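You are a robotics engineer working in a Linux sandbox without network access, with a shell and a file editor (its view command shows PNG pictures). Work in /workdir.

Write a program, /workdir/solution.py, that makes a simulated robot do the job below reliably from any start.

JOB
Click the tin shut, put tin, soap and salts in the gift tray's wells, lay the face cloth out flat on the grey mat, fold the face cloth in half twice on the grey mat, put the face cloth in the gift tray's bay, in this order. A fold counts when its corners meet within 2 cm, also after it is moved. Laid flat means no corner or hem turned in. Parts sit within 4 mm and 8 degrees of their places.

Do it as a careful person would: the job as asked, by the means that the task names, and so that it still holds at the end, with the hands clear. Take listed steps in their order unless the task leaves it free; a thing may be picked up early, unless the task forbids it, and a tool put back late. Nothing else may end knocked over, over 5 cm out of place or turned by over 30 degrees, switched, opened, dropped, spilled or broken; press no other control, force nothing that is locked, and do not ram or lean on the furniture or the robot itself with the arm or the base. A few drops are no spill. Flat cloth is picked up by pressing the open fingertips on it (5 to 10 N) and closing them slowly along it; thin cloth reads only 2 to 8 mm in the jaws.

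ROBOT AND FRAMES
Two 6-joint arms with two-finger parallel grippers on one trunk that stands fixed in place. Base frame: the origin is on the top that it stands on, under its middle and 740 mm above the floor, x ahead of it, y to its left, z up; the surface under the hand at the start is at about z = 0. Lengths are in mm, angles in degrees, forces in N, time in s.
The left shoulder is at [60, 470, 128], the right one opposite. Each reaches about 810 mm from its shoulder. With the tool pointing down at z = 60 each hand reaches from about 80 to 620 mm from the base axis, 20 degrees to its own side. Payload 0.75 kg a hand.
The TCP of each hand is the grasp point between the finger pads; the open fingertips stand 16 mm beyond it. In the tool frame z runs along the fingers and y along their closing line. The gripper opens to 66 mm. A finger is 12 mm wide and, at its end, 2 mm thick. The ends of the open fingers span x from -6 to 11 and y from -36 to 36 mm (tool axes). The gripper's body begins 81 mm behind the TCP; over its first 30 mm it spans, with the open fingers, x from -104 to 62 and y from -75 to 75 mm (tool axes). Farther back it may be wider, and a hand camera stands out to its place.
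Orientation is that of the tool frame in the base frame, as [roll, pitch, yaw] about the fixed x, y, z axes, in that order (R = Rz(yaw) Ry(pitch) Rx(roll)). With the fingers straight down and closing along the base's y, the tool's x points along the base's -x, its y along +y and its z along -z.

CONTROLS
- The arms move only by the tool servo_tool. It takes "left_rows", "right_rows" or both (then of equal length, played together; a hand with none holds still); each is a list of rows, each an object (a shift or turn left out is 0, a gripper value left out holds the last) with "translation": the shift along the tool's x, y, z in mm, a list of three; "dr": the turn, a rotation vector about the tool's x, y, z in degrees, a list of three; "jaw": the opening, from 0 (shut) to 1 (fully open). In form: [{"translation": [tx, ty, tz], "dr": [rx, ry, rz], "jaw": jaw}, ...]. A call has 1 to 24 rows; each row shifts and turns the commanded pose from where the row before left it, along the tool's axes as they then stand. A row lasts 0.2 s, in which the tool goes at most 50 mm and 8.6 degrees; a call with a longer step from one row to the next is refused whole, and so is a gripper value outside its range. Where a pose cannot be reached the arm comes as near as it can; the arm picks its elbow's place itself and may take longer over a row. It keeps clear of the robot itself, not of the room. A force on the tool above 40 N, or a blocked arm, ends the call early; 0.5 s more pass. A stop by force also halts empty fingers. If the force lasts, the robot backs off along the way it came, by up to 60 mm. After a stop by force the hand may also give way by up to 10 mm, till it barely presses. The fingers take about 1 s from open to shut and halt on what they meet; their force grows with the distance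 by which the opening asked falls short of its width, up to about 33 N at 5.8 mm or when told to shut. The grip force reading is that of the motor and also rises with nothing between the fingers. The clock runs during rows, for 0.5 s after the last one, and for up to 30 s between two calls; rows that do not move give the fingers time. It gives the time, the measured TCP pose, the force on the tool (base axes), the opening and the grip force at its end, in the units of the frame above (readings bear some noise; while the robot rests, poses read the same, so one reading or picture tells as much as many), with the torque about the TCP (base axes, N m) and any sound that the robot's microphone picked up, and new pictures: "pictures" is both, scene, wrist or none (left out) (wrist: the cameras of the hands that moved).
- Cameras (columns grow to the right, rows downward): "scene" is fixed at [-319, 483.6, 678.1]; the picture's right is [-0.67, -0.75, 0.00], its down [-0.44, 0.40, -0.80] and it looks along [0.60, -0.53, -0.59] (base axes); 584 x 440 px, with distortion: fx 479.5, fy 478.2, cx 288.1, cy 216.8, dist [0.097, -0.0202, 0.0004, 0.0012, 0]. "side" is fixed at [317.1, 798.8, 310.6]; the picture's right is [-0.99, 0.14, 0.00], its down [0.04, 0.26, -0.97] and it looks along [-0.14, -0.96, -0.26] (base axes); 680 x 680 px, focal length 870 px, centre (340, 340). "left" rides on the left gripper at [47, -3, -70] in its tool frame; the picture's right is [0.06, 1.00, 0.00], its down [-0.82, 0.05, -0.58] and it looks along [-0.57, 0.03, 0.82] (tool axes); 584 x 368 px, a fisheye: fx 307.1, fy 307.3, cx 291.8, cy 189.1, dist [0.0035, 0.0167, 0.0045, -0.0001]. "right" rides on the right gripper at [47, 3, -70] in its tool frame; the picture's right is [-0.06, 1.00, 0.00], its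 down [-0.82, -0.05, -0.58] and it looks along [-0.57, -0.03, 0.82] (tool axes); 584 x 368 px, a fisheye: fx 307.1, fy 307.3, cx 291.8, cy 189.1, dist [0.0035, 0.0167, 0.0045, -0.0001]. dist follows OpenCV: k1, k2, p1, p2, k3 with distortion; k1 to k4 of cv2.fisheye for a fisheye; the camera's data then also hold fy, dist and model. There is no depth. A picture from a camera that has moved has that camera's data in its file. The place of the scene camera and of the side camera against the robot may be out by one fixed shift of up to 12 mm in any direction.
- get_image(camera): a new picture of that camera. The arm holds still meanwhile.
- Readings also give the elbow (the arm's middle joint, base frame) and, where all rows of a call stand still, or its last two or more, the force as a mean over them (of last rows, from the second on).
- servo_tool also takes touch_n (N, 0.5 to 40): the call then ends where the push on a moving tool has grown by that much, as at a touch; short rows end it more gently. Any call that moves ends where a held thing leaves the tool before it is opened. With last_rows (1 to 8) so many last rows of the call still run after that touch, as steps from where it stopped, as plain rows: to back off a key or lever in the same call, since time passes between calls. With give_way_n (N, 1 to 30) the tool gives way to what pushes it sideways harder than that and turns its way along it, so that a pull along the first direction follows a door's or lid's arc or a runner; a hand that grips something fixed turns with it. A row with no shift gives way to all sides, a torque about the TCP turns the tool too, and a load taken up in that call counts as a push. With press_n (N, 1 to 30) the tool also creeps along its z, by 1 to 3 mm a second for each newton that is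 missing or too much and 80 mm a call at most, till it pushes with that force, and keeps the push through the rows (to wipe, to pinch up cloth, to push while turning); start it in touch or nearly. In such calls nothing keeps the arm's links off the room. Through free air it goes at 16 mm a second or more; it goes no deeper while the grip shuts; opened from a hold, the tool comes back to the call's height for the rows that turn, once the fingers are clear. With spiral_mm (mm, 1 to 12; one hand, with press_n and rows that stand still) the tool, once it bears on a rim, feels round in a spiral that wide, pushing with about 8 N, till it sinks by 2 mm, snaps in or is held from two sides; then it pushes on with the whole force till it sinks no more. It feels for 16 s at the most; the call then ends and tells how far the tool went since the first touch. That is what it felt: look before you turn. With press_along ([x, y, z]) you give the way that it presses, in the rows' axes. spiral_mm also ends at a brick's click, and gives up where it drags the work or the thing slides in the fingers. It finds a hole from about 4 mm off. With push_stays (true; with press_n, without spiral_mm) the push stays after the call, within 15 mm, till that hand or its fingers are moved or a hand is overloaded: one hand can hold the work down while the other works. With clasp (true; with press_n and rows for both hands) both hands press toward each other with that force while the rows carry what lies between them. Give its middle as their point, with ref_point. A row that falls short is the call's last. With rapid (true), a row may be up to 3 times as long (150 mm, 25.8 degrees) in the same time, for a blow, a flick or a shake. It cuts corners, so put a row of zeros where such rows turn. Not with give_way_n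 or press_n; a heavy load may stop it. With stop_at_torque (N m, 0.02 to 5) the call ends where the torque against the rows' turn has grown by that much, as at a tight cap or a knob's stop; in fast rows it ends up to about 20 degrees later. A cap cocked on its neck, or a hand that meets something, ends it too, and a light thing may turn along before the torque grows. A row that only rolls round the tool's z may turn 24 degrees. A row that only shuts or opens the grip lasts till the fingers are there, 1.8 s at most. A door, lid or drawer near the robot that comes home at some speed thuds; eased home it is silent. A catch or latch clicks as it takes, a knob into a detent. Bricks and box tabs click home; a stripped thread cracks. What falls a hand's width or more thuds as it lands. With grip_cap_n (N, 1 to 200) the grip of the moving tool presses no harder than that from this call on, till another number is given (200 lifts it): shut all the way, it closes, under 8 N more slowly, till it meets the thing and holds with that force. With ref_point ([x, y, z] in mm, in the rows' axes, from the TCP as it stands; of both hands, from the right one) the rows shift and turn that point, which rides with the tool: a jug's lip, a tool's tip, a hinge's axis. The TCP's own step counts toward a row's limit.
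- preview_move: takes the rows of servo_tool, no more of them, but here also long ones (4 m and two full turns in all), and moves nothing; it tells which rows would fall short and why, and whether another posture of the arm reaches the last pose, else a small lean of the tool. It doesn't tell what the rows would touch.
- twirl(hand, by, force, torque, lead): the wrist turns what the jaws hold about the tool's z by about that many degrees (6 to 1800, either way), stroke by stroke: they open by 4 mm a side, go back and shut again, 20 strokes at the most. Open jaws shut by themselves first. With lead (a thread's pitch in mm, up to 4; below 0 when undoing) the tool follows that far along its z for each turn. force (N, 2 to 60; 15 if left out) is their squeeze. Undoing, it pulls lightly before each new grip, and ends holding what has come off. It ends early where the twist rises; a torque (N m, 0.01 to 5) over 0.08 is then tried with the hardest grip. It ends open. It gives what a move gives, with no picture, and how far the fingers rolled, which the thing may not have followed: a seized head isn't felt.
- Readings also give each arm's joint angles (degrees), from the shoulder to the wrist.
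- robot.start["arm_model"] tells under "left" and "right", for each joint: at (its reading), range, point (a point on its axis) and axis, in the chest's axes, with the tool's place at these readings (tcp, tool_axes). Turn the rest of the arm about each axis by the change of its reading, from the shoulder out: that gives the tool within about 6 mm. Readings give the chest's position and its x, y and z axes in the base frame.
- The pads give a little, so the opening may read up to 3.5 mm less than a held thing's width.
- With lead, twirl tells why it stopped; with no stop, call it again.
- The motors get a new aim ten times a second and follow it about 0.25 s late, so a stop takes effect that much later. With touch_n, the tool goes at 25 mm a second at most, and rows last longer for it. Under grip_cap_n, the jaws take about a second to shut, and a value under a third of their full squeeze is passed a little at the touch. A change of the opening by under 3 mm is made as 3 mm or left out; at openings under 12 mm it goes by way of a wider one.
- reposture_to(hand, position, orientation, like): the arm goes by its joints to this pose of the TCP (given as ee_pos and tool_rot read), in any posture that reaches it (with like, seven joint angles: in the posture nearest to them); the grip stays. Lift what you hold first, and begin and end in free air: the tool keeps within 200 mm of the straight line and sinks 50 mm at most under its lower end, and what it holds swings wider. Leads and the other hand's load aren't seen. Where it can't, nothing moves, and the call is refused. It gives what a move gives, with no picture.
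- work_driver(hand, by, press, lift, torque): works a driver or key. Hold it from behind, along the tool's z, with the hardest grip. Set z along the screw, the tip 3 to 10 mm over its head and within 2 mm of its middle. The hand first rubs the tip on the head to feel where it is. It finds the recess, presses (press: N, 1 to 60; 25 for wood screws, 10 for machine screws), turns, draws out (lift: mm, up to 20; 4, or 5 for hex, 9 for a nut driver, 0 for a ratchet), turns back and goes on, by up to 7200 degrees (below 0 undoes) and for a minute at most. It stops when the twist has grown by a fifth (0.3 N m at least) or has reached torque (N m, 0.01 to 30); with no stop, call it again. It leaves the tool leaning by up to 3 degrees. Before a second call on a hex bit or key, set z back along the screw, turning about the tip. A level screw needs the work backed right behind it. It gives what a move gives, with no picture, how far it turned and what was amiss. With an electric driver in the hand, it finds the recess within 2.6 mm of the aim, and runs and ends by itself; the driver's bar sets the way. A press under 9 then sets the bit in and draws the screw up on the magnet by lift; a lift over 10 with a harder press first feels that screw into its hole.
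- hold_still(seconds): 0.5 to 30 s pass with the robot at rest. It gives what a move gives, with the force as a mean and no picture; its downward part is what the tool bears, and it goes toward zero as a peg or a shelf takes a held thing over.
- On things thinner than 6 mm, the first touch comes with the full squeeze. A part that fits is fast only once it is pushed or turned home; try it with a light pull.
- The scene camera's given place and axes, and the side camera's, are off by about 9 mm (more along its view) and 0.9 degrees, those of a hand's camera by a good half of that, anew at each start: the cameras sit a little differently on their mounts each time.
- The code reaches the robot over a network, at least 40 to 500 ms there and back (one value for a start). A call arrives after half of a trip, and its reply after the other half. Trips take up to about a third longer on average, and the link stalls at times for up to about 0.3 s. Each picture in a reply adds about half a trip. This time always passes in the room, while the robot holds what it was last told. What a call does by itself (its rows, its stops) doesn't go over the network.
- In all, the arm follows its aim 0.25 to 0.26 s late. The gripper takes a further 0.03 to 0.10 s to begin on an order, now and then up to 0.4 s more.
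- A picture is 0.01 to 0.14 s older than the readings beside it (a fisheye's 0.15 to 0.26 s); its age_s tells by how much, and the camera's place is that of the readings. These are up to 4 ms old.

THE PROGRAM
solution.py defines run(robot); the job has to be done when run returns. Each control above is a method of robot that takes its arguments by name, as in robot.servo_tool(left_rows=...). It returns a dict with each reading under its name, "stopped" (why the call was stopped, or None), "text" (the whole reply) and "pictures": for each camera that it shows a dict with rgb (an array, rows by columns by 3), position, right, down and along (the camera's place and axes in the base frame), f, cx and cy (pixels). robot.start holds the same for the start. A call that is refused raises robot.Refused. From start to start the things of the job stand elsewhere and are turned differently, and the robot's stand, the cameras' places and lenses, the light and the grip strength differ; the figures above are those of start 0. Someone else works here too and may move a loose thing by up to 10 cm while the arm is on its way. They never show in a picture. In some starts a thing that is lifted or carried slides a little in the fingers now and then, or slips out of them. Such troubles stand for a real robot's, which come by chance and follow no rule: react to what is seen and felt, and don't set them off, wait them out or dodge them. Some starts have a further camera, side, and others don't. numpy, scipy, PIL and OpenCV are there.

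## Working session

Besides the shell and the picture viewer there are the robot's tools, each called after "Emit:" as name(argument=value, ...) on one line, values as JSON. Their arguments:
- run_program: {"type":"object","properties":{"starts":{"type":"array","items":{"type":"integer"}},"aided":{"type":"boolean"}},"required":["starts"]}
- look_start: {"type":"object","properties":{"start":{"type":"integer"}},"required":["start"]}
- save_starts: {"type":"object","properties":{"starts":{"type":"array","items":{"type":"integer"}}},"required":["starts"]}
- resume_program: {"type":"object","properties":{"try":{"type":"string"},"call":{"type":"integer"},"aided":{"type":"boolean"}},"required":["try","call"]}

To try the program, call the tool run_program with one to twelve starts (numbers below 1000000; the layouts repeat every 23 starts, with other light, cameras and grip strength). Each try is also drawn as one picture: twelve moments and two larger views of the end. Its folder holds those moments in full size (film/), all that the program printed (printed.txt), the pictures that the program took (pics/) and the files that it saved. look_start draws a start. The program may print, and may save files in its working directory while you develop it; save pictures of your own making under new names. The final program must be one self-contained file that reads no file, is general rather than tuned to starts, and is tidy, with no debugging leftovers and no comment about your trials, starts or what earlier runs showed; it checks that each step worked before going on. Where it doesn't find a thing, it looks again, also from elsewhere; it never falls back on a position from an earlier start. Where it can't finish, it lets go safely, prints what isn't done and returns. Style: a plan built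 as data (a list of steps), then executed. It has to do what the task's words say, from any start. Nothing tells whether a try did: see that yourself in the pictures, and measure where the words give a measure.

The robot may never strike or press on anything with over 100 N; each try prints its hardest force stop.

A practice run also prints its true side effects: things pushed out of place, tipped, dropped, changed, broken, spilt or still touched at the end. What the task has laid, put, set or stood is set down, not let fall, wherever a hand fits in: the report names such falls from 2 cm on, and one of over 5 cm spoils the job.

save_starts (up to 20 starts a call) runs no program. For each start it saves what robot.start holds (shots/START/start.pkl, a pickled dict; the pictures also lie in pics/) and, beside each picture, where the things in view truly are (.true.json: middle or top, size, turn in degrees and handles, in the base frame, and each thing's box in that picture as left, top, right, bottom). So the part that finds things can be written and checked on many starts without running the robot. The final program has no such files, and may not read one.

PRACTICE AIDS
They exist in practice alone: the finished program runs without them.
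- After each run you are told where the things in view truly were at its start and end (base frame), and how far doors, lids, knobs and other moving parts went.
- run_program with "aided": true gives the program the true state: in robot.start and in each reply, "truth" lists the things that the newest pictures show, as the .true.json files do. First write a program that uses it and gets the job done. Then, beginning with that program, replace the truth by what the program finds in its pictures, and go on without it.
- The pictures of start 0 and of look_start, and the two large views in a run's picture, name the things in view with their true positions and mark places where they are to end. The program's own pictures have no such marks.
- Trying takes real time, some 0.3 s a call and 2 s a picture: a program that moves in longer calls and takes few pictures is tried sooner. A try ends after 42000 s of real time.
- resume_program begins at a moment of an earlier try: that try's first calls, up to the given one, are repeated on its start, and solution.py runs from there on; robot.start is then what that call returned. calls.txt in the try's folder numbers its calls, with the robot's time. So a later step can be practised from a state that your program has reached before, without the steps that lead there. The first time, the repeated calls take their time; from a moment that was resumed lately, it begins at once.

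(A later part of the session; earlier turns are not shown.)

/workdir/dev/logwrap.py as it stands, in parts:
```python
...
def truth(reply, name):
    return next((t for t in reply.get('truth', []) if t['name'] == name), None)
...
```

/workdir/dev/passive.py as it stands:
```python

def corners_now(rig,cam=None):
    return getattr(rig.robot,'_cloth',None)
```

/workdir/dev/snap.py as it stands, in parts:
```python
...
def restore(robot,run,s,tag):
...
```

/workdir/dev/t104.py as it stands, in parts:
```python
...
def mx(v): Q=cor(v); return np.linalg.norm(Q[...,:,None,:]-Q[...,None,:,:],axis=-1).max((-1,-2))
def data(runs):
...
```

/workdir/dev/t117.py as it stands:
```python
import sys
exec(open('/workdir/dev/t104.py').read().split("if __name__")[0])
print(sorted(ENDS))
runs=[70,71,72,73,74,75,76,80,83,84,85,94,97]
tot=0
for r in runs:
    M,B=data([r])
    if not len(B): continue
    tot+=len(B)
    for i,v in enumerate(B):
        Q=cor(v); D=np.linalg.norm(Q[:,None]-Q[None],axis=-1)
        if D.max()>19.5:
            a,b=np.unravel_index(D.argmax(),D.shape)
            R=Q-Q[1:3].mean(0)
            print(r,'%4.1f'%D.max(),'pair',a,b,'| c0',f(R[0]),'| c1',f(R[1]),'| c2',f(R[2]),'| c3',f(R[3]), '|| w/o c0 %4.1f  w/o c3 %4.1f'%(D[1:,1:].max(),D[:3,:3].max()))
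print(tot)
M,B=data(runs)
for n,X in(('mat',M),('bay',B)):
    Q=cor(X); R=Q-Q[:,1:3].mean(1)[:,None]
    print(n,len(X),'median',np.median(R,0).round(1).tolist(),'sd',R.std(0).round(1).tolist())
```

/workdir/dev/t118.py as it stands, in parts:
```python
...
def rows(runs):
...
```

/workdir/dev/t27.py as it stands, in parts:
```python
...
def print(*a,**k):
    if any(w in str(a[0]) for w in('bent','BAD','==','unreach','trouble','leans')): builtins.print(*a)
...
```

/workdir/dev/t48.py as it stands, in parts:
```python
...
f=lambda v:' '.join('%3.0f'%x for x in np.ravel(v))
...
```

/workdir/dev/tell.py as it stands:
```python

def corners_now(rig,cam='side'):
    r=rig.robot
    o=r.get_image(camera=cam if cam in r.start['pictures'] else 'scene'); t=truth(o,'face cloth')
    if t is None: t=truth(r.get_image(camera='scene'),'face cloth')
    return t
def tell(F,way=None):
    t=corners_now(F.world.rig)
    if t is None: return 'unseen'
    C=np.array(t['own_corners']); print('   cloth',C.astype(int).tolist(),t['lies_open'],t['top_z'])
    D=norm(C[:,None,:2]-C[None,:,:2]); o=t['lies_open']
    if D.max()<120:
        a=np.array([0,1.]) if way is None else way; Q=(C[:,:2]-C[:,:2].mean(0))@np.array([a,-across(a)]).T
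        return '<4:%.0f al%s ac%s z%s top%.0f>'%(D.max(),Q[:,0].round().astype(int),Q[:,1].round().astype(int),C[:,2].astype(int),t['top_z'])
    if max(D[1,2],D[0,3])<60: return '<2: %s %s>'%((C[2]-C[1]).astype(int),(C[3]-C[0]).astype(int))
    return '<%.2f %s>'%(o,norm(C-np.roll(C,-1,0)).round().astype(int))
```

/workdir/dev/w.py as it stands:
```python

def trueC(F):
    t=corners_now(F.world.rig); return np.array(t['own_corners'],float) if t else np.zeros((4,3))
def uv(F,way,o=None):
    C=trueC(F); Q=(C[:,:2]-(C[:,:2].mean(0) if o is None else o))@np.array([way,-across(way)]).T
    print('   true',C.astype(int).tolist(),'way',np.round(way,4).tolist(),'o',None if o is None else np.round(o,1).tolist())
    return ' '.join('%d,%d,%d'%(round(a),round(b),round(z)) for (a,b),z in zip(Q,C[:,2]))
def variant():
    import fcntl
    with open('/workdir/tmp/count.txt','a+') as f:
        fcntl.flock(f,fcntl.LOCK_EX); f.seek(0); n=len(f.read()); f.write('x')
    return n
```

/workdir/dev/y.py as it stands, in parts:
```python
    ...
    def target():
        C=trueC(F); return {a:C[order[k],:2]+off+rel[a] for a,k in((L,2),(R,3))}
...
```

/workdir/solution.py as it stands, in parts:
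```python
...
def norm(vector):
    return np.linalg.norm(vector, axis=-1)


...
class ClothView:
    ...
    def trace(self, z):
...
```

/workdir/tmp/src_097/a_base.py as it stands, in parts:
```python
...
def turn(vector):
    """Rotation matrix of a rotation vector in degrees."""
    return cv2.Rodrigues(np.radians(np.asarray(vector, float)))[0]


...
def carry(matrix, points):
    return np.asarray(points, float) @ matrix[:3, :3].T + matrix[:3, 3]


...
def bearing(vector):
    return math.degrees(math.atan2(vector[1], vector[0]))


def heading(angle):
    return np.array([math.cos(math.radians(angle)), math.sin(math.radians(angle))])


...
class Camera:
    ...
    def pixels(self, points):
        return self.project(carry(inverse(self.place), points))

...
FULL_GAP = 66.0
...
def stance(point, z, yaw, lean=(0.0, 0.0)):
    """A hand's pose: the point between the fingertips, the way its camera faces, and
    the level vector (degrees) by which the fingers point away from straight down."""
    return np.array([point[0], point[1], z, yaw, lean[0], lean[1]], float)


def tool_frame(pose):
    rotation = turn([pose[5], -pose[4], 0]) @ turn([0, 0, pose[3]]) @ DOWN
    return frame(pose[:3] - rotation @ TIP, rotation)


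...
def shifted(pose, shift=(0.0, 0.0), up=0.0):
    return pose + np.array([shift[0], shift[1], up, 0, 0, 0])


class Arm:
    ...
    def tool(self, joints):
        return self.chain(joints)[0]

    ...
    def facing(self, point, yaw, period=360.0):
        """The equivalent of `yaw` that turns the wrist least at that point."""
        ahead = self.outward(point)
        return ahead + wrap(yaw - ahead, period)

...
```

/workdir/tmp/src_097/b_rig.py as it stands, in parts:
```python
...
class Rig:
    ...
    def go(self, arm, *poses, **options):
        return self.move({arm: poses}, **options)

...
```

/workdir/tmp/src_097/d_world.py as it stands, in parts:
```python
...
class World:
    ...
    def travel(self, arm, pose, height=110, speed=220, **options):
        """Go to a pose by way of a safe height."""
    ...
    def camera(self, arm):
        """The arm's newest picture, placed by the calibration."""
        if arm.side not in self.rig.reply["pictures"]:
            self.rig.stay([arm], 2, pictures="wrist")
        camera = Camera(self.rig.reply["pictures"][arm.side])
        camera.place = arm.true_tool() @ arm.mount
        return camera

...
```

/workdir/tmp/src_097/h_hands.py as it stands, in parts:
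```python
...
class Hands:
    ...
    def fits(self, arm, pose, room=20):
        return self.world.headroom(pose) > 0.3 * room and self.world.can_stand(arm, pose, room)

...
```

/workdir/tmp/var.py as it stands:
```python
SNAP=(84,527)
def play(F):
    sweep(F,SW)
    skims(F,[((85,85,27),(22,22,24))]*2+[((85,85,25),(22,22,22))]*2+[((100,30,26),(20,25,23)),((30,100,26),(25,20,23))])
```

```bash
cd /workdir && cat dev/snap.py dev/e28.py dev/build.sh; cat dev/e33.py | head -40 | cut -c1-240; cat dev/x33.sh; grep -n "snap" runs/076_start411/trace.txt runs/094_start604/trace.txt; tail -1 runs/094_start604/calls.txt; sed -n '/^class World/,/^def fit_line/p' tmp/final_097.py | grep -n "def \|\"\"\""
```

```text
def snap(F,tag):
    import pickle
    W,P=F.world,F.packer; names={TRAY:'TRAY',MAT:'MAT',LID:'LID',TIN:'TIN',SHUT_TIN:'SHUT_TIN',SOAP:'SOAP',SALTS:'SALTS'}
    pickle.dump(dict(n=W.rig.robot.n,arms=[a.__dict__ for a in W.arms],W={names[k]:v for k,v in W.places.items()},P={names[k]:v for k,v in P.places.items()},
        seated=[names[k] for k in P.seated],F={k:v for k,v in F.__dict__.items() if v is None or isinstance(v,(np.ndarray,float,int))},
        view=None if F.view is None else {k:v for k,v in F.view.__dict__.items() if k!='camera'}),open('snap_%s.pkl'%tag,'wb'))
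    print('   snap',tag,W.rig.robot.n)
def restore(robot,run,s,tag):
    import pickle
    d=pickle.load(open('/workdir/runs/%03d_start%d/snap_%s.pkl'%(run,s,tag),'rb')); rig=Rig.__new__(Rig); rig.robot,rig.reply,rig.snaps=robot,robot.start,0
    rig.left,rig.right=Arm.__new__(Arm),Arm.__new__(Arm)
    for a,x in zip((rig.left,rig.right),d['arms']): a.__dict__=x; a.update(robot.start)
    W=World(rig); g=globals(); W.places={g[k]:v for k,v in d['W'].items()}; P=Packer(W); P.places={g[k]:v for k,v in d['P'].items()}; P.seated={g[k] for k in d['seated']}
    F=Folder(W,P); F.__dict__.update(d['F'])
    if d['view']: F.view=ClothView.__new__(ClothView); F.view.__dict__=d['view']
    return F

_plan=plan
def plan(W):
    steps=_plan(W); F=steps[6].action.__self__; n=variant(); print('! V',n,*VARY(n)); out=[]
    for k,name in ((6,'lay_flat'),(7,'fold_once'),(8,'fold_twice'),(9,'neaten'),(10,'pack')):
        def wrapped(k=k,f=getattr(F,name)):
            snap(F,str(k)); print('! step',f.__name__[:3],'%.0f'%W.rig.reply['time_s']) if k==6 else 0; f()
        setattr(F,name,wrapped); steps[k]=steps[k]._replace(action=wrapped)
    return steps
VARY=lambda n:()
ECHO=0
#!/bin/bash
# usage: build.sh [experiment file]   (with logging wrapper)
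cd /workdir
if [ -n "$1" ]; then cat src/[a-y]_*.py dev/cals.py "$@" dev/logwrap.py > solution.py; else cat src/[a-z]_*.py dev/logwrap.py > solution.py; fi
python3 -c "import ast;ast.parse(open('solution.py').read())"
def sweep(F,pts,lean=25,speed=60):
    arm,W=F.right,F.world; sq=F.view.sheet; c=sq.corners[2]; legs=unit(sq.corners[[1,3]]-c)
    pts=np.array(pts,float); P=c+pts[:,:2]@legs; way=unit(P[-1]-P[0])
    poses=[F.hands.reach(arm,stance(p,z,arm.facing(p,bearing(way)),way*lean)) for p,z in zip(P,pts[:,2])]
    W.travel(arm,shifted(poses[0],up=40),jaw=0,rest=0)
    W.rig.lower(arm,poses[0],(8,0),rest=0)
    for p in poses[1:]: W.rig.go(arm,p,speed=speed,rest=0,pictures='wrist')
    F.hands.rise([arm]); F.find(sq.middle,3*LAYER,0.65); print('!  after',tell(F,across(sq.ahead)),(F.view.middle-sq.middle).round())
def run(robot):
    F=restore(robot,*SNAP,'9'); F.world.rig.robot.get_image(camera='scene'); print('! before',tell(F))
    sweep(F,**VAR)
ECHO=900
def say(F,tag): print('!  '+tag,tell(F,np.array([0,1.])))
def rub(F,a,b,z,lean=0,speed=30):
    arm,W=F.right,F.world; sq=F.view.sheet; c=sq.corners[2]; legs=unit(sq.corners[[1,3]]-c)
    P=c+np.array([a,b],float)@legs; way=unit(P[1]-P[0])
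    poses=[F.hands.reach(arm,stance(p,z,arm.outward(p),way*lean)) for p in P]
    W.travel(arm,shifted(poses[0],up=40),jaw=0,rest=0); W.rig.lower(arm,poses[0],(10,0),rest=0); z0=arm.pose()[2]
    W.rig.go(arm,poses[1],speed=speed,rest=1); z1=arm.pose()[2]; F.hands.rise([arm]); say(F,'rub %d z%.0f %.0f'%(z,z0,z1))
    F.find(sq.middle,3*LAYER,0.65); print('!  moved',(F.view.middle-sq.middle).round())
def tidy(F,force=13,to=0):
    hands,arm,W=F.hands,F.left,F.world; sq=F.view.sheet; corner=sq.corners[2]
    grip,inward=F.corner_grip(sq); W.park(F.right); W.travel(arm,shifted(grip,up=60),jaw=FULL_GAP,rest=2,pictures='wrist')
    seen=hands.close_view(arm,2.5*LAYER).corner_near(corner,unit(sq.corners[[1,3]]-corner)*70); grip=shifted(grip,seen-corner)
    hands.pinch({arm:grip},4,14,force,FULL_GAP); say(F,'took %.1f'%arm.gap)
    W.rig.go(arm,shifted(arm.goal,up=3),rest=0); W.rig.stay([arm],5,jaw=FULL_GAP); hands.rise([arm]); say(F,'let')
    F.find(sq.middle,3*LAYER,0.65)
def run(robot):
    F=restore(robot,*SNAP,'9'); F.world.rig.robot.get_image(camera='scene'); say(F,'before')
    try: play(F)
    except Trouble as e: print('! trouble',e)
SW=[(28,112,33),(80,68,34),(128,26,44)]
def skims(F,strokes,lean=0,speed=40):
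    arm,W=F.right,F.world; sq=F.view.sheet; c=sq.corners[2]; legs=unit(sq.corners[[1,3]]-c); first=True
    for a,b in strokes:
        P=c+np.array([a[:2],b[:2]],float)@legs; way=unit(P[1]-P[0]); yaw=arm.outward(P[0])
        poses=[F.hands.reach(arm,stance(p,z,yaw,way*lean)) for p,z in zip(P,(a[2],b[2]))]
        if first: W.travel(arm,shifted(poses[0],up=40),jaw=0,rest=0); first=False
        W.rig.go(arm,shifted(poses[0],up=22),speed=120,rest=0); W.rig.lower(arm,poses[0],(8,0),rest=0); z0=arm.pose()[2]
        W.rig.go(arm,poses[1],speed=speed,rest=1); z1=arm.pose()[2]; W.rig.go(arm,shifted(poses[1],up=22),speed=80,rest=2,pictures='wrist')
cd /workdir; dev/build.sh dev/tell.py dev/passive.py dev/w.py dev/snap.py dev/e33.py tmp/var.py; sed -i 's/^ECHO=900/ECHO=1300/; s/print("!  \(stack\|hang\|laid\|free\)/print("   \1/' solution.py
runs/076_start411/trace.txt:78:#39 t130.8 w128 L [247.5  86.3  56.9] F[-2.  2. 18.] g0.0/22  heard: snap
runs/076_start411/trace.txt:177:   snap 6 95
runs/076_start411/trace.txt:247:   snap 7 141
runs/076_start411/trace.txt:289:   snap 8 160
runs/076_start411/trace.txt:340:   snap 9 184
runs/094_start604/trace.txt:77:#39 t134.8 w144 L [290.5 177.6  59. ] F[-2.  2. 16.] g0.0/20  heard: snap
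runs/094_start604/trace.txt:185:   snap 6 101
runs/094_start604/trace.txt:220:   snap 7 123
runs/094_start604/trace.txt:265:   snap 8 144
runs/094_start604/trace.txt:316:   snap 9 168
runs/094_start604/trace.txt:337:   snap 10 181
199 592.1 s servo_tool
2:    """Where tray and mat are, and the arms' calibration against them."""
4:    def __init__(self, rig):
11:    def tray(self):
15:    def mat(self):
18:    def can_stand(self, arm, pose, room=15):
21:    def headroom(self, pose):
22:        """How far the hand's body stays above the tray and the filled wells."""
28:    def rest_pose(self, arm):
29:        """Out of the other arm's way, high over the table."""
33:    def park(self, arm, **options):
40:    def within_reach(self, arm, pose):
41:        """The pose, drawn at its height toward the arm's rest as far as it must be."""
45:    def travel(self, arm, pose, height=110, speed=220, **options):
46:        """Go to a pose by way of a safe height."""
55:    def vantage(self, arm, target, distance, twist, tilt, aim):
56:        """A pose near the wished one whose camera sees `target` at the angle `aim` from the fingers' line."""
70:    def camera(self, arm):
71:        """The arm's newest picture, placed by the calibration."""
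78:    def look(self, arm, target, distance, twist, tilt, aim=30):
79:        """A picture of the target by that arm's camera, or None if it cannot get there."""
89:    def clear_for(self, thing, camera):
90:        """The pixels in which nothing known hides the thing's edges."""
96:    def level(self, place):
99:    def discover(self, arm, thing, spots, part):
100:        """Search the table for a thing, from one spot after another."""
116:    def note(self, arm, thing, fit):
120:    def sight(self, arm, thing, camera):
121:        """Add the picture's view of a thing that is already known to the calibration."""
130:    def follow_tray(self, camera, hidden=False, search=False):
131:        """Update the tray's place from a picture; False if the picture does not bear it out."""
145:    def sight_fingers(self, arm, camera):
146:        """Tie the camera to the fingertips that it sees."""
151:    def adjust(self):
152:        """Fit joint offsets, camera mounts and the things' places to all sightings."""
156:        def unpack(values):
163:        def misses(values):
186:    def survey(self):
187:        """Find tray and mat, and calibrate each arm on several views of them."""
221:def fit_line(points):
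```

```bash
cd /workdir && cat src/b_rig.py | sed -n '/^class Rig/,$p'; sed -n '/def headroom/,/def find_spot\|def survey/p' src/d_world.py | head -120
```

```text
class Rig:
    """Both arms, moved along paths of true poses."""

    def __init__(self, robot):
        self.robot = robot
        self.left, self.right = Arm("left", robot.start), Arm("right", robot.start)
        self.reply = robot.start
        self.snaps = 0

    def call(self, name, **arguments):
        self.reply = getattr(self.robot, name)(**arguments)
        for arm in (self.left, self.right):
            arm.update(self.reply)
        self.snaps += any("snap" in line or "click" in line
                          for line in self.reply["text"].splitlines() if line.startswith("heard"))
        return self.reply

    def move(self, paths, speed=160.0, rest=1, jaw=None, **options):
        """Play `paths` (arm: list of poses, of equal length) together; True if not stopped."""
        tracks = {arm: [] for arm in paths}
        last = {arm: arm.goal for arm in paths}
        for poses in zip(*paths.values()):
            steps = [pose - last[arm] for arm, pose in zip(paths, poses)]
            count = max(1, *(math.ceil(max(norm(step[:3]) / (0.2 * speed), norm(step[3:]) / 7.0) - 1e-6)
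                             for step in steps))
            for arm, step in zip(paths, steps):
                tracks[arm] += [last[arm] + step * (k + 1) / count for k in range(count)]
                last[arm] = tracks[arm][-1]
        return self.play({arm: track + track[-1:] * rest for arm, track in tracks.items()}, jaw, **options)

    def go(self, arm, *poses, **options):
        return self.move({arm: poses}, **options)

    def lower(self, arm, pose, heights, **options):
        """Come down on a pose by steps; each step mends what the joints' friction left of the last."""
        return all(self.go(arm, shifted(pose, up=height), speed=60, **options) for height in heights)

    def unlock(self, arm, pose):
        """Bring an arm whose elbow is nearly straight to a pose by its joints; rows would stall there."""
        if arm.joints[2] < arm.limits[2, 0] + 12:
            tool, like = tool_frame(pose), np.zeros(7)
            like[JOINTS] = arm.posture(pose)[0]
            self.call("reposture_to", hand=arm.side, position=tool[:3, 3].tolist(), like=like.tolist(),
                      orientation=Rotation.from_matrix(tool[:3, :3]).as_euler("xyz", degrees=True).tolist())
            arm.goal, arm.aimed = arm.pose(), arm.joints

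    def stay(self, arms, count=1, jaw=None, **options):
        """Rows that stand still: to work the jaws, to press, or for a picture."""
        return self.play({arm: [None] * count for arm in arms}, jaw, **options)

    def play(self, tracks, jaw=None, pictures=None, **options):
        length = len(next(iter(tracks.values())))
        for first in range(0, length, 24):
            arguments = dict(options)
            if pictures and first + 24 >= length:
                arguments["pictures"] = pictures
            for arm, track in tracks.items():
                gaps = jaw.get(arm) if isinstance(jaw, dict) else jaw
                gaps = list(gaps) if np.ndim(gaps) else [gaps]
                gaps = (gaps + gaps[-1:] * length)[first:first + 24]
                arguments[arm.side + "_rows"] = self.rows(arm, track[first:first + 24], gaps)
            reply = self.call("servo_tool", **arguments)
            stopped = reply["stopped"] or ("out of reach" in reply["text"]
                                           and any(norm((arm.pose() - arm.goal)[:3]) > 15 for arm in tracks))
            if stopped or "press_n" in options:
                for arm in tracks:
                    arm.goal = arm.pose()
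            if stopped:
                return False
        return True

    @staticmethod
    def rows(arm, track, gaps):
        """Rows that take the arm through true poses (None stands still), leading each joint by its lag."""
        joints, _ = arm.solve(arm.read, arm.joints)
        joints = joints - 0.4 * np.clip(joints - arm.aimed, -0.2, 0.2)
        rows, command = [], arm.tool(joints + arm.drift * JOINT_LAG)
        for pose, gap in zip(track, gaps):
            shift = spin = np.zeros(3)
            if pose is not None:
                wanted = arm.solve(tool_frame(pose), joints + arm.offsets)[0] - arm.offsets
                arm.drift = np.clip(arm.drift + (wanted - joints) / 0.12, -1, 1)
                joints, arm.aimed, arm.goal = wanted, wanted, pose
                step = inverse(command) @ arm.tool(joints + arm.drift * JOINT_LAG)
                shift, spin = (part * min(1.0, most / (norm(part) + 1e-9))
                               for part, most in ((step[:3, 3], 49.5), (turn_of(step[:3, :3]), 8.5)))
                command = command @ nudge(np.r_[shift, spin])
            rows.append({"translation": shift.tolist(), "dr": spin.tolist()})
            if gap is not None:
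                rows[-1]["jaw"] = float(np.clip(gap / FULL_GAP, 0, 1))
        return rows
    def headroom(self, pose):
        """How far the hand's body stays above the tray and the filled wells."""
        points = carry(inverse(self.tray) @ tool_frame(pose), HAND_POINTS[2:])
        tops = np.where(outside_box(points, (0, 0), TRAY_SIZE) < 12, TRAY_TOP, 0.0)
        tops[outside_box(points, (0, TIN_WELL[1]), (186, 60)) < 18] = 68
        return (points[:, 2] - tops).min()

    def rest_pose(self, arm):
        """Out of the other arm's way, high over the table."""
        point = arm.base + [210, -0.1 * arm.base[1]]
        return stance(point, 220, arm.outward(point))

    def park(self, arm, **options):
        rest = self.rest_pose(arm)
        if norm(arm.goal[:3] - rest[:3]) > 5 and not self.travel(arm, rest, **options):
            free = stance(arm.goal[:2] + [60, 0], arm.goal[2] + 80, arm.goal[3])
            if not (self.rig.go(arm, free, speed=80) and self.travel(arm, rest, **options)):
                raise Trouble("the " + arm.side + " arm is held up")

    def within_reach(self, arm, pose):
        """The pose, drawn at its height toward the arm's rest as far as it must be."""
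        way = (self.rest_pose(arm) - pose) * [1, 1, 0, 1, 1, 1]
        return next((pose + way * share for share in np.arange(0, 1, 0.04) if arm.reaches(pose + way * share)), pose)

    def travel(self, arm, pose, height=110, speed=220, **options):
        """Go to a pose by way of a safe height."""
        path = []
        if norm(pose[:2] - arm.goal[:2]) > 30:
            first, last = (shifted(end, up=max(height - end[2], 0)) for end in (arm.goal, pose))
            count = math.ceil(max(norm((last - first)[:3]) / 88, norm((last - first)[3:]) / 21))
            shares = np.linspace(0, 1, count + 1)[int(arm.goal[2] >= height):count + int(pose[2] < height)]
            path = [self.within_reach(arm, first + (last - first) * share) for share in shares]
        return self.rig.go(arm, *path, pose, speed=speed, **options)

    def vantage(self, arm, target, distance, twist, tilt, aim):
        """A pose near the wished one whose camera sees `target` at the angle `aim` from the fingers' line."""
        wishes = sorted(((abs(more) / 30 + abs(lean) / 8 + (1 - near) * 14, more, lean, near)
                         for more in range(-150, 151, 30) for lean in (-16, -8, 0, 8, 16, 32, 48)
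                         for near in (1.0, 0.9, 0.8)))
        for _, more, lean, near in wishes:
            yaw = arm.outward(target) + twist + more
            pose = stance((0, 0), 0, yaw, heading(yaw) * (tilt + lean))
            tool = tool_frame(pose)
            sight = tool[:3, :3] @ turn([0, -aim, 0])[:, 2]
            pose[:3] += raised(target, 0) - sight * distance * near - carry(tool, arm.mount[:3, 3])
            if pose[2] > 100 and abs(tilt + lean) < 40 and self.can_stand(arm, pose, 40):
                return pose
        return None

    def camera(self, arm):
        """The arm's newest picture, placed by the calibration."""
        if arm.side not in self.rig.reply["pictures"]:
            self.rig.stay([arm], 2, pictures="wrist")
        camera = Camera(self.rig.reply["pictures"][arm.side])
        camera.place = arm.true_tool() @ arm.mount
        return camera

    def look(self, arm, target, distance, twist, tilt, aim=30):
        """A picture of the target by that arm's camera, or None if it cannot get there."""
        pose = self.vantage(arm, target, distance, twist, tilt, aim)
        if pose is None:
            return None
        other = self.arms[arm is self.arms[0]]
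        if norm(other.goal[:2] - pose[:2]) < 330:
            self.park(other)
        self.travel(arm, pose, rest=2, jaw=FULL_GAP, pictures="wrist")
        return self.camera(arm)

    def clear_for(self, thing, camera):
        """The pixels in which nothing known hides the thing's edges."""
        clear = clear_mask(camera.rgb) & ~ndimage.binary_dilation(cloth_mask(camera.rgb), iterations=4)
        if thing is MAT and TRAY in self.places:
            clear &= ~box_mask(camera, self.tray, TRAY_SIZE, TRAY_TOP, 15)
        return clear

    def level(self, place):
        return flat_frame(place[0, 3], place[1, 3], bearing(place[:, 0]))

    def discover(self, arm, thing, spots, part):
        """Search the table for a thing, from one spot after another."""
        for spot, twist in spots:
            for enough in (part, 0.7 * part):
                camera = self.look(arm, spot, 430, twist, -28)
                if camera is None:
                    break
                fit = thing.find(camera, self.clear_for(thing, camera))
                if thing.trusts(fit, enough):
                    self.places[thing] = self.level(camera.place @ fit.local)
                    self.note(arm, thing, fit)
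                    return True
                if not thing.trusts(fit, 0.2):
                    break
                spot = (camera.place @ fit.local)[:2, 3]
        return False

    def note(self, arm, thing, fit):
        self.sightings.append(Sighting(arm, thing, fit, (0.1, 0.05) if thing is None else (0.7, 0.15)))
        self.adjust()

    def sight(self, arm, thing, camera):
        """Add the picture's view of a thing that is already known to the calibration."""
        clear = self.clear_for(thing, camera)
        fit = max((thing.fit(camera, self.places[thing], reach, clear) for reach in (8, 24)),
                  key=lambda fit: fit.agreed)
        if thing.trusts(fit, 0.25) and norm((camera.place @ fit.local - self.places[thing])[:3, 3]) < 45:
            self.note(arm, thing, fit)
            return True
        return False

    def follow_tray(self, camera, hidden=False, search=False):
        """Update the tray's place from a picture; False if the picture does not bear it out."""
        clear = clear_mask(camera.rgb) & ~ndimage.binary_dilation(cloth_mask(camera.rgb) | hidden, iterations=4)
        fits = [TRAY.fit(camera, self.tray, reach, clear, True) for reach in (8, 24)]
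        if search and max(fit.share for fit in fits) < 0.5:
            fits += [TRAY.fit(camera, place, 12, clear, True) for place in TRAY.search(camera, clear)]
        for fit in sorted(fits, key=lambda fit: -fit.agreed * fit.share):
            place = self.level(camera.place @ fit.local)
            moved = norm((place - self.tray)[:2, 3])
            share, agreed = (0.2, 14) if moved < 2 else (0.28, 20) if moved < 8 else (0.5, 70)
            print("   tray", fit.agreed, "%.2f" % fit.share, (inverse(self.tray) @ place)[:2, 3])  # DEBUG
```

```bash
cd /workdir && cat > dev/e36.py <<'E'
def peer(F,arm,target,az,elev,dist,aim=42):
    """camera looks along azimuth az at target, from elevation elev"""
    W=F.world; lean=90-elev-aim
    yaw=arm.facing(target[:2],az+180)
    pose=stance((0,0),0,yaw,heading(az)*lean); tool=tool_frame(pose); sight=tool[:3,:3]@turn([0,-aim,0])[:,2]
    pose[:3]+=target-sight*dist-carry(tool,arm.mount[:3,3])
    ok=F.hands.fits(arm,pose) and F.hands.fits(arm,shifted(pose,up=60)) and pose[2]>29
    print('!  peer',round(az),elev,dist,pose.round(),ok)
    if ok: W.travel(arm,shifted(pose,up=60),height=140,jaw=FULL_GAP,rest=0); W.rig.go(arm,pose,speed=80,rest=3,pictures='wrist'); c=W.camera(arm); print('!  px',c.pixels(trueC(F)).round().astype(int).tolist()); W.rig.go(arm,shifted(pose,up=60),rest=0)
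def run(robot):
    F=restore(robot,*SNAP,'10'); r=F.world.rig.robot; o=r.get_image(camera='scene'); t=truth(o,'face cloth'); C=np.array(t['own_corners']); m=np.array(t['centre'][:2]); print('!',C.round().tolist())
    a=bearing(m-C[:,:2].mean(0)); T=np.r_[C[:,:2].mean(0),20]
    for az in (a-45,a,a+45):
        peer(F,F.left,T,az,22,170,aim=32)
ECHO=1200
E
echo "SNAP=(94,604)" > tmp/var.py; dev/build.sh dev/tell.py dev/passive.py dev/w.py dev/snap.py dev/e36.py tmp/var.py; grep -n "def facing" -A8 src/b_rig.py
```

```text
(no output)
```

Emit:
resume_program(try="094_start604", call=199, aided=true)

```text
start 604: the program ran to its end; ended at 605 s after 5 calls; force stops 0; side effects: none; picture: runs/102_start604/film.png
truly, at the start (base frame, mm): scrub tin middle [285.0, 184.0, 23.0], turned -172.0 degrees; soap bar middle [176.0, 264.0, 20.0], turned 180.0 degrees; bath salt tube middle [186.0, 169.0, 37.0], turned -172.0 degrees; tin lid middle [270.0, 280.0, 12.0], turned -172.0 degrees; face cloth middle [277.0, -406.0, 22.0], its own corners [[249.0, -476.0, 6.0], [329.0, -418.0, 3.0], [301.0, -267.0, 3.0], [179.0, -457.0, 4.0]], 33% lying open; grey mat top [185.0, -110.0, 0.0], turned 90.0 degrees; gift tray's bay top [229.0, 230.0, 6.0], turned -172.0 degrees; gift tray middle [234.0, 189.0, 12.0], turned -172.0 degrees
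truly, at the end (base frame, mm): scrub tin middle [315.0, 93.0, 29.0], turned -175.0 degrees; soap bar middle [242.0, 83.0, 28.0], turned -172.0 degrees; bath salt tube middle [172.0, 75.0, 37.0], turned -173.0 degrees; tin lid middle [315.0, 93.0, 44.0], turned -172.0 degrees; face cloth middle [232.0, 227.0, 22.0], its own corners [[167.0, 289.0, 28.0], [166.0, 298.0, 12.0], [174.0, 293.0, 10.0], [180.0, 285.0, 8.0]], 25% lying open; grey mat top [185.0, -110.0, 0.0], turned 90.0 degrees; gift tray's bay top [229.0, 230.0, 6.0], turned -172.0 degrees; gift tray middle [234.0, 189.0, 12.0], turned -172.0 degrees; cotton bud pot middle [675.0, -380.0, 48.0], turned -75.0 degrees; jar candle middle [665.0, -500.0, 45.0], turned -100.0 degrees
wall 10 s | ! [[167.0, 289.0, 28.0], [166.0, 298.0, 12.0], [174.0, 293.0, 10.0], [180.0, 285.0, 8.0]] / !  peer -92 22 170 [171. 290.  96.  88.  -1. -36.] False / !  peer -47 22 170 [ 172.  290.   96. -227.   25.  -26.] False / !  peer -2 22 170 [ 173.  291.   96. -182.   36.   -1.] True / !  px [[291, 179], [275, 182], [284, 169], [297, 159]]
```

```bash
cd /workdir; ls runs/102_start604/pics; python3 - <<'E'
import cv2,glob
p=sorted(glob.glob('/workdir/runs/102_start604/pics/*left.png'))[-1]
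a=cv2.imread(p); c=cv2.resize(a[90:270,150:430],None,fx=4,fy=4,interpolation=cv2.INTER_CUBIC)
for x,y in [[291, 179], [275, 182], [284, 169], [297, 159]]: cv2.circle(c,((x-150)*4,(y-90)*4),3,(255,0,0),-1)
cv2.imwrite('/workdir/tmp/m1.png',c[::-1,::-1])
E
```

```text
245_scene.json
245_scene.png
248_left.json
248_left.png
```

View /workdir/tmp/m1.png

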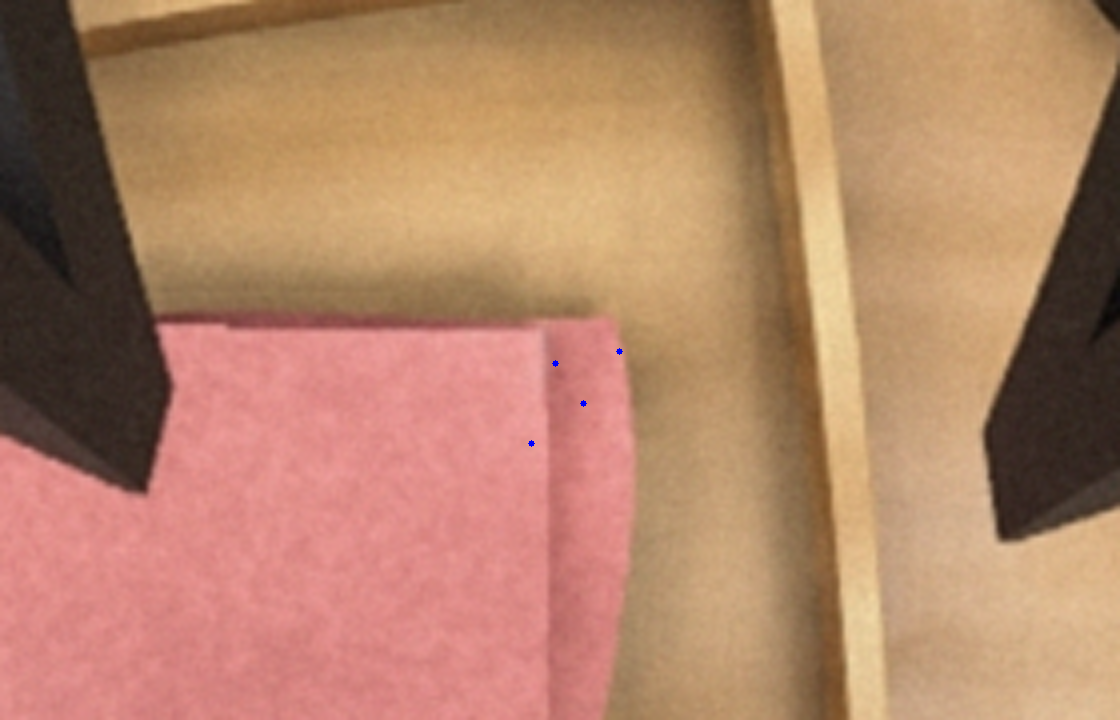

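```bash
cd /workdir && sed -i 's/arm.facing(target\[:2\],az+180)/arm.facing(target[:2],az)/' dev/e36.py && dev/build.sh dev/tell.py dev/passive.py dev/w.py dev/snap.py dev/e36.py tmp/var.py
```

```text
(no output)
```

Emit:
resume_program(try="094_start604", call=199, aided=true)

```text
start 604: the program ran to its end; ended at 600 s after 4 calls; force stops 0; side effects: none; picture: runs/103_start604/film.png
truly, at the start (base frame, mm): scrub tin middle [285.0, 184.0, 23.0], turned -172.0 degrees; soap bar middle [176.0, 264.0, 20.0], turned 180.0 degrees; bath salt tube middle [186.0, 169.0, 37.0], turned -172.0 degrees; tin lid middle [270.0, 280.0, 12.0], turned -172.0 degrees; face cloth middle [277.0, -406.0, 22.0], its own corners [[249.0, -476.0, 6.0], [329.0, -418.0, 3.0], [301.0, -267.0, 3.0], [179.0, -457.0, 4.0]], 33% lying open; grey mat top [185.0, -110.0, 0.0], turned 90.0 degrees; gift tray's bay top [229.0, 230.0, 6.0], turned -172.0 degrees; gift tray middle [234.0, 189.0, 12.0], turned -172.0 degrees
truly, at the end (base frame, mm): scrub tin middle [315.0, 93.0, 29.0], turned -175.0 degrees; soap bar middle [242.0, 83.0, 28.0], turned -172.0 degrees; bath salt tube middle [172.0, 75.0, 37.0], turned -173.0 degrees; tin lid middle [315.0, 93.0, 44.0], turned -172.0 degrees; face cloth middle [232.0, 227.0, 22.0], its own corners [[167.0, 289.0, 28.0], [166.0, 298.0, 12.0], [174.0, 293.0, 10.0], [180.0, 285.0, 8.0]], 25% lying open; grey mat top [185.0, -110.0, 0.0], turned 90.0 degrees; gift tray's bay top [229.0, 230.0, 6.0], turned -172.0 degrees; gift tray middle [234.0, 189.0, 12.0], turned -172.0 degrees; cotton bud pot middle [675.0, -380.0, 48.0], turned -75.0 degrees; jar candle middle [665.0, -500.0, 45.0], turned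 -100.0 degrees
wall 6 s | ! [[167.0, 289.0, 28.0], [166.0, 298.0, 12.0], [174.0, 293.0, 10.0], [180.0, 285.0, 8.0]] / !  peer -92 22 170 [174. 364.  43. -92.  -1. -36.] False / !  peer -47 22 170 [122. 345.  43. -47.  25. -26.] False / !  peer -2 22 170 [ 99. 294.  43.  -2.  36.  -1.] True / !  px [[278, 185], [297, 156], [288, 159], [274, 159]]
```

```bash
cd /workdir && python3 - <<'E'
import cv2,glob
p=sorted(glob.glob('/workdir/runs/103_start604/pics/*left.png'))[-1]
a=cv2.imread(p); c=cv2.resize(a[110:260,130:450],None,fx=4,fy=4,interpolation=cv2.INTER_CUBIC)
for x,y in [[278, 185], [297, 156], [288, 159], [274, 159]]: cv2.circle(c,((x-130)*4,(y-110)*4),3,(255,0,0),-1)
cv2.imwrite('/workdir/tmp/m1.png',c[::-1,::-1])
E
```

```text
(no output)
```

View /workdir/tmp/m1.png

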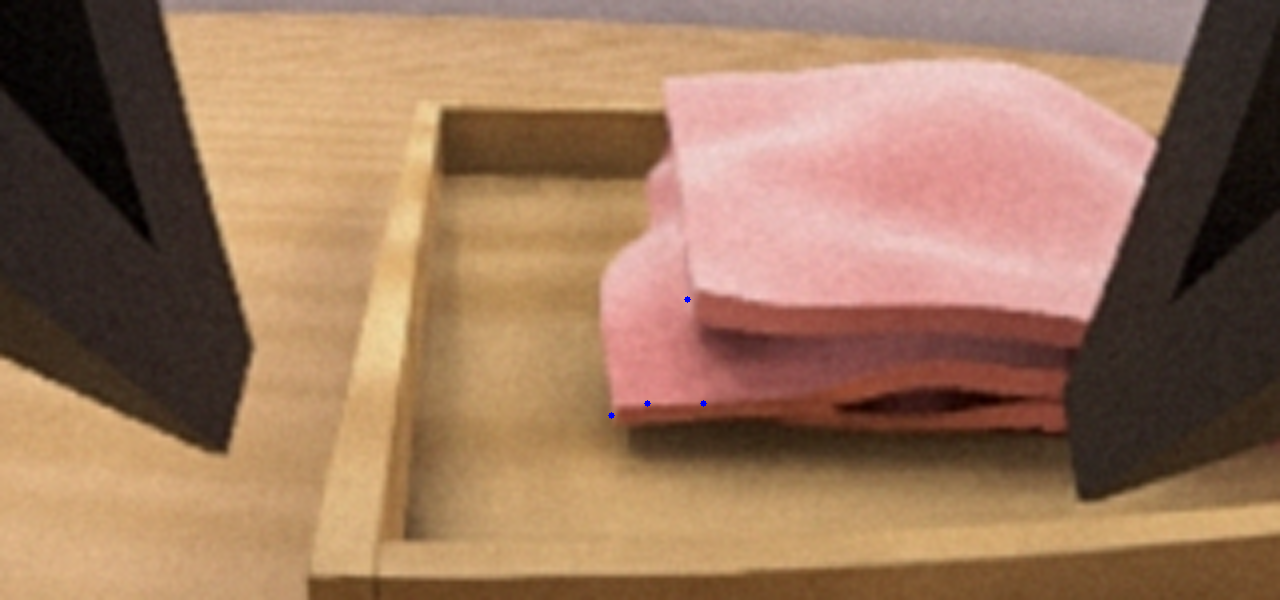

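```bash
cd /workdir && cp tmp/final_097.py solution.py; cat > dev/t119.py <<'E'
import sys
exec(open('/workdir/dev/t118.py').read().split("R=list")[0])
def name(r):
    return ' '.join([l for l in open(glob.glob('/workdir/runs/%03d_start%d'%(r['run'],r['s']))[0]+'/trace.txt') if l.startswith('! V')][0].split()[3:])
R=list(rows(list(map(int,sys.argv[1:])))); G={}
for r in sorted(R,key=name):
    Q,B=r['Q'],r['B']; d=(B-B[1:3].mean(0))-(Q-Q[1:3].mean(0)); m0=np.linalg.norm(Q[:,None,:2]-Q[None,:,:2],axis=-1).max()
    G.setdefault(name(r),[]).append(np.r_[d[0,:2],(d[1]-d[2])[:2],d[3,:2],r['m']])
    if len(R)<30: print('%-7s %3d %2.0f>%2d|d0%s d12%s d3%s|gap %4.1f %4.1f %4.1f|sh%s|z%s|lz%s|bz%s'%(name(r),r['s'],m0,r['m'],f(d[0,:2]),f((d[1]-d[2])[:2]),f(d[3,:2]),r['gap'],r['hgap'],r['lgap'],f(r['sh']),f(r['TK'][:,2]),f(r['LA'][:,2]),f(B[:,2])))
for k,v in G.items(): v=np.array(v); print(k,len(v),'mean',v.mean(0),'sd',v.std(0,ddof=1))
E
python3 dev/t119.py 81; python3 dev/t119.py 70 71 74 76 83 84 94; python3 - <<'E'
exec(open('/workdir/dev/t118.py').read().split("if __name__")[0])
X=[];Y=[]
for r in R:
    Q,B=r['Q'],r['B']; q0=Q-Q[1:3].mean(0); b=B-B[1:3].mean(0); d=b-q0
    X.append([r['gap'],r['hgap'],r['lgap'],*r['sh'],*r['TK'][:,2],*B[:,2],*q0[0,:2],*q0[1,:2],*q0[3,:2],*Q[1:3,:2].mean(0),*Q[3,:2],r['p1'][3]-r['grip'][3],abs(r['p1'][3]-r['grip'][3])]); Y.append([*d[0,:2],*(d[1]-d[2])[:2],*d[3,:2],*b[3,:2]])
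X=np.array(X);Y=np.array(Y); N='gap hgap lgap shx shy shz tz0 tz1 tz2 tz3 bz0 bz1 bz2 bz3 q0y q0x q1y q1x q3y q3x oy ox o3y o3x spin aspin'.split()
print('      d0y d0x d12y d12x d3y d3x b3y b3x')
for n,x in zip(N,X.T): print('%-6s'%n,f([100*np.corrcoef(x,y)[0,1] for y in Y.T]),'  sd %.1f'%x.std())
E
```

```text
pin     450 16>17|d0  2  -8 d12  3  -3 d3 -4   2|gap  8.6  8.4  8.2|sh -2  -6  10|z 33  34  28  20|lz 47  47  39  33|bz 30  23  15  12
pin     454 16>14|d0  6  -4 d12  3  -5 d3 -6  12|gap 10.9 10.1 10.1|sh-10 -10   9|z 36  41  25  19|lz 51  55  41  25|bz 39  30  22   9
pin     456 16>21|d0  7  -5 d12  4  -4 d3 -9   4|gap  9.1  8.6  8.6|sh -5  -7  10|z 39  41  25   8|lz 51  52  36  19|bz 29  16  11   9
pin     458 18>21|d0  5   1 d12  2  -4 d3 -5   4|gap  9.9  9.3  9.3|sh -4 -10  12|z 35  39  30  23|lz 48  52  43  37|bz 31  22  16  12
rev     451 22>16|d0 -0   0 d12  1  -1 d3  2  22|gap 11.8  8.7  8.5|sh 14 -13  11|z 33  37  34  14|lz 50  55  51  31|bz 29  21  15   9
rev     452 18>14|d0  8   1 d12  1   2 d3 -2  -3|gap 11.8 10.4 10.4|sh  7  -6  11|z 49  46  34  19|lz 63  62  47  34|bz 35  20  13  11
rev     455 16>13|d0  2  -8 d12  1  -3 d3 -4  10|gap 11.0 10.3 10.3|sh 10  -6  11|z 47  47  36   9|lz 62  62  49  16|bz 29  21  15   9
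rev     457 14>24|d0  6   2 d12  5  -3 d3-14   6|gap 12.2 10.9 10.9|sh  9 -10   8|z 38  28  21  13|lz 54  46  38  24|bz 37  25  18   9
soft    429 22>21|d0 11  -4 d12  6   0 d3-10   6|gap 24.7 18.2 16.3|sh  4  -3   8|z 47  31  22  15|lz 62  46  36  20|bz 38  29  22   9
soft    453 15>20|d0  2  -4 d12  5  -1 d3 -4  16|gap 23.8 18.0 16.3|sh  3  -5   8|z 49  27  16   9|lz 64  42  33  23|bz 30  14   9   9
soft    459 25>24|d0  0  -2 d12 -2  -5 d3 -2   8|gap 24.6 19.2 14.8|sh  6  -6   8|z 34  27  24   8|lz 45  42  37  20|bz 35  21  20   9
soft    460 17>14|d0  4  -0 d12  1  -3 d3 -6  10|gap 23.8 14.7 14.7|sh  4  -5   7|z 44  36  25  12|lz 61  56  42  30|bz 40  25  17  10
pin 4 mean [ 5.2 -4.   3.  -4.  -6.   5.2 18.2] sd [2.  3.6 0.8 0.8 2.  4.3 3.4]
rev 4 mean [ 3.8 -1.1  2.  -1.2 -4.5  8.9 16.8] sd [ 3.5  5.   2.   2.4  7.2 10.5  5. ]
soft 4 mean [ 4.2 -2.9  2.5 -2.2 -5.5 10.1 19.8] sd [4.7 1.8 3.7 2.2 3.5 4.5 4.2]
 80 mean [ 3.8 -0.6  1.6 -1.4 -5.2  8.3 17.4] sd [2.2 3.8 2.  2.6 3.5 5.9 3.4]
      d0y d0x d12y d12x d3y d3x b3y b3x
gap      8  -1  -1   2   5 -11  -1  -9   sd 1.8
hgap     1  -7 -11  -4  14  -5  11   3   sd 1.6
lgap   -13 -13 -11  -3  16  -3  15   6   sd 1.5
shx      3  18  21  40  19  41  28  37   sd 2.3
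shy     -5  12 -27   1  12  -9   6  -1   sd 2.8
shz      8  20   1  12   4 -14  15  -7   sd 1.3
tz0     -5  -9  -2  -9   7   3  13  12   sd 5.9
tz1    -15  16 -10  -2  -7 -14 -10 -27   sd 8.1
tz2    -26   1 -27 -11  -1 -25  -1 -33   sd 7.4
tz3      1   4 -23 -12   8 -22   6 -12   sd 5.5
bz0     -8  21  22  32 -21   4  -8  -0   sd 4.3
bz1    -10  24  21  34 -24  -6 -25 -24   sd 5.3
bz2    -26   7  14  19 -11   0  -5  -6   sd 3.9
bz3     -7  18 -10  13   5  -4  -2 -14   sd 2.4
q0y    -46  20   0  -6  29  14  13  21   sd 3.6
q0x      7   5  -9   5   7   3   3   9   sd 4.3
q1y     12   0 -10   4   4   8 -30  -6   sd 2.4
q1x     18   7   1  12 -15  -2 -31 -24   sd 2.3
q3y     -4   5  21  -3 -15 -10  47  12   sd 2.3
q3x    -18  -6   8 -27  28 -12  49  41   sd 3.3
oy      30  -6   1  11 -17  10 -21  -8   sd 2.4
ox       1  -4 -12  15  -7 -18 -21 -42   sd 4.6
o3y     20  -0  17   5 -24   1  19   2   sd 3.2
o3x    -13  -8  -6  -4  14 -30  15 -13   sd 4.2
spin    14  13   1  -1 -18   1 -10  11   sd 28.4
aspin   -2  -6  -9   3   3  -8  -9 -12   sd 16.1
```

```bash
cd /workdir && cat > dev/t120.py <<'E'
import sys
exec(open('/workdir/dev/t104.py').read().split("if __name__")[0])
M,_=data([71,74,76,83,84,94]); _,B=data([71,72,73,74,75,76,80,83,84,85,94,97]); B=B[mx(B)<30]
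rng=np.random.default_rng(0); J=lambda X:(X[None]+rng.normal(0,1.0,(100,)+X.shape)).reshape(-1,6); m,b=J(M),J(B)
print('mat',M.mean(0),M.std(0),'bay',B.mean(0),B.std(0))
for n,X in(('mat',m),('bay',b)):
    print(n,'now %.3f'%(mx(X)<=20).mean())
    res=sorted((((mx(X+np.r_[p,t,s,u,s,v])<=20).mean(),(p,t,s,u,v)) for p in(-3,-1.5,0,1.5,3) for t in(-3,0,3) for s in (-3,-1.5,0,1.5,3) for u in(-6,-3,0) for v in(-6,-3,0,3)),reverse=True)
    for r in res[:4]: print('  %.3f p t s Ax Bx'%r[0],r[1])
    for s in(-3,-1.5,0,1.5,3): print('  s',s,'%.3f'%(mx(X+np.r_[0,0,s,0,s,0])<=20).mean())
E
python3 dev/t120.py
```

```text
mat [ -3.5   2.7 -12.    6.3   6.5   8.3] [3.9 3.8 4.2 4.8 2.3 3.1] bay [ 1.3 -2.8 -8.9  6.1 10.5  0.5] [4.4 5.7 4.2 5.3 4.3 5.9]
mat now 0.831
  0.954 p t s Ax Bx (3, -3, 3, -6, -6)
  0.953 p t s Ax Bx (3, 0, 3, -6, -6)
  0.949 p t s Ax Bx (3, -3, 3, -6, -3)
  0.946 p t s Ax Bx (3, 0, 3, -6, -3)
  s -3 0.795
  s -1.5 0.823
  s 0 0.831
  s 1.5 0.833
  s 3 0.822
bay now 0.819
  0.884 p t s Ax Bx (-1.5, 3, -1.5, -3, -3)
  0.881 p t s Ax Bx (-1.5, 3, 0, -3, -3)
  0.880 p t s Ax Bx (-1.5, 3, -1.5, -6, -3)
  0.878 p t s Ax Bx (-3, 3, -1.5, -3, -3)
  s -3 0.819
  s -1.5 0.827
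  s 0 0.819
  s 1.5 0.799
  s 3 0.760
```

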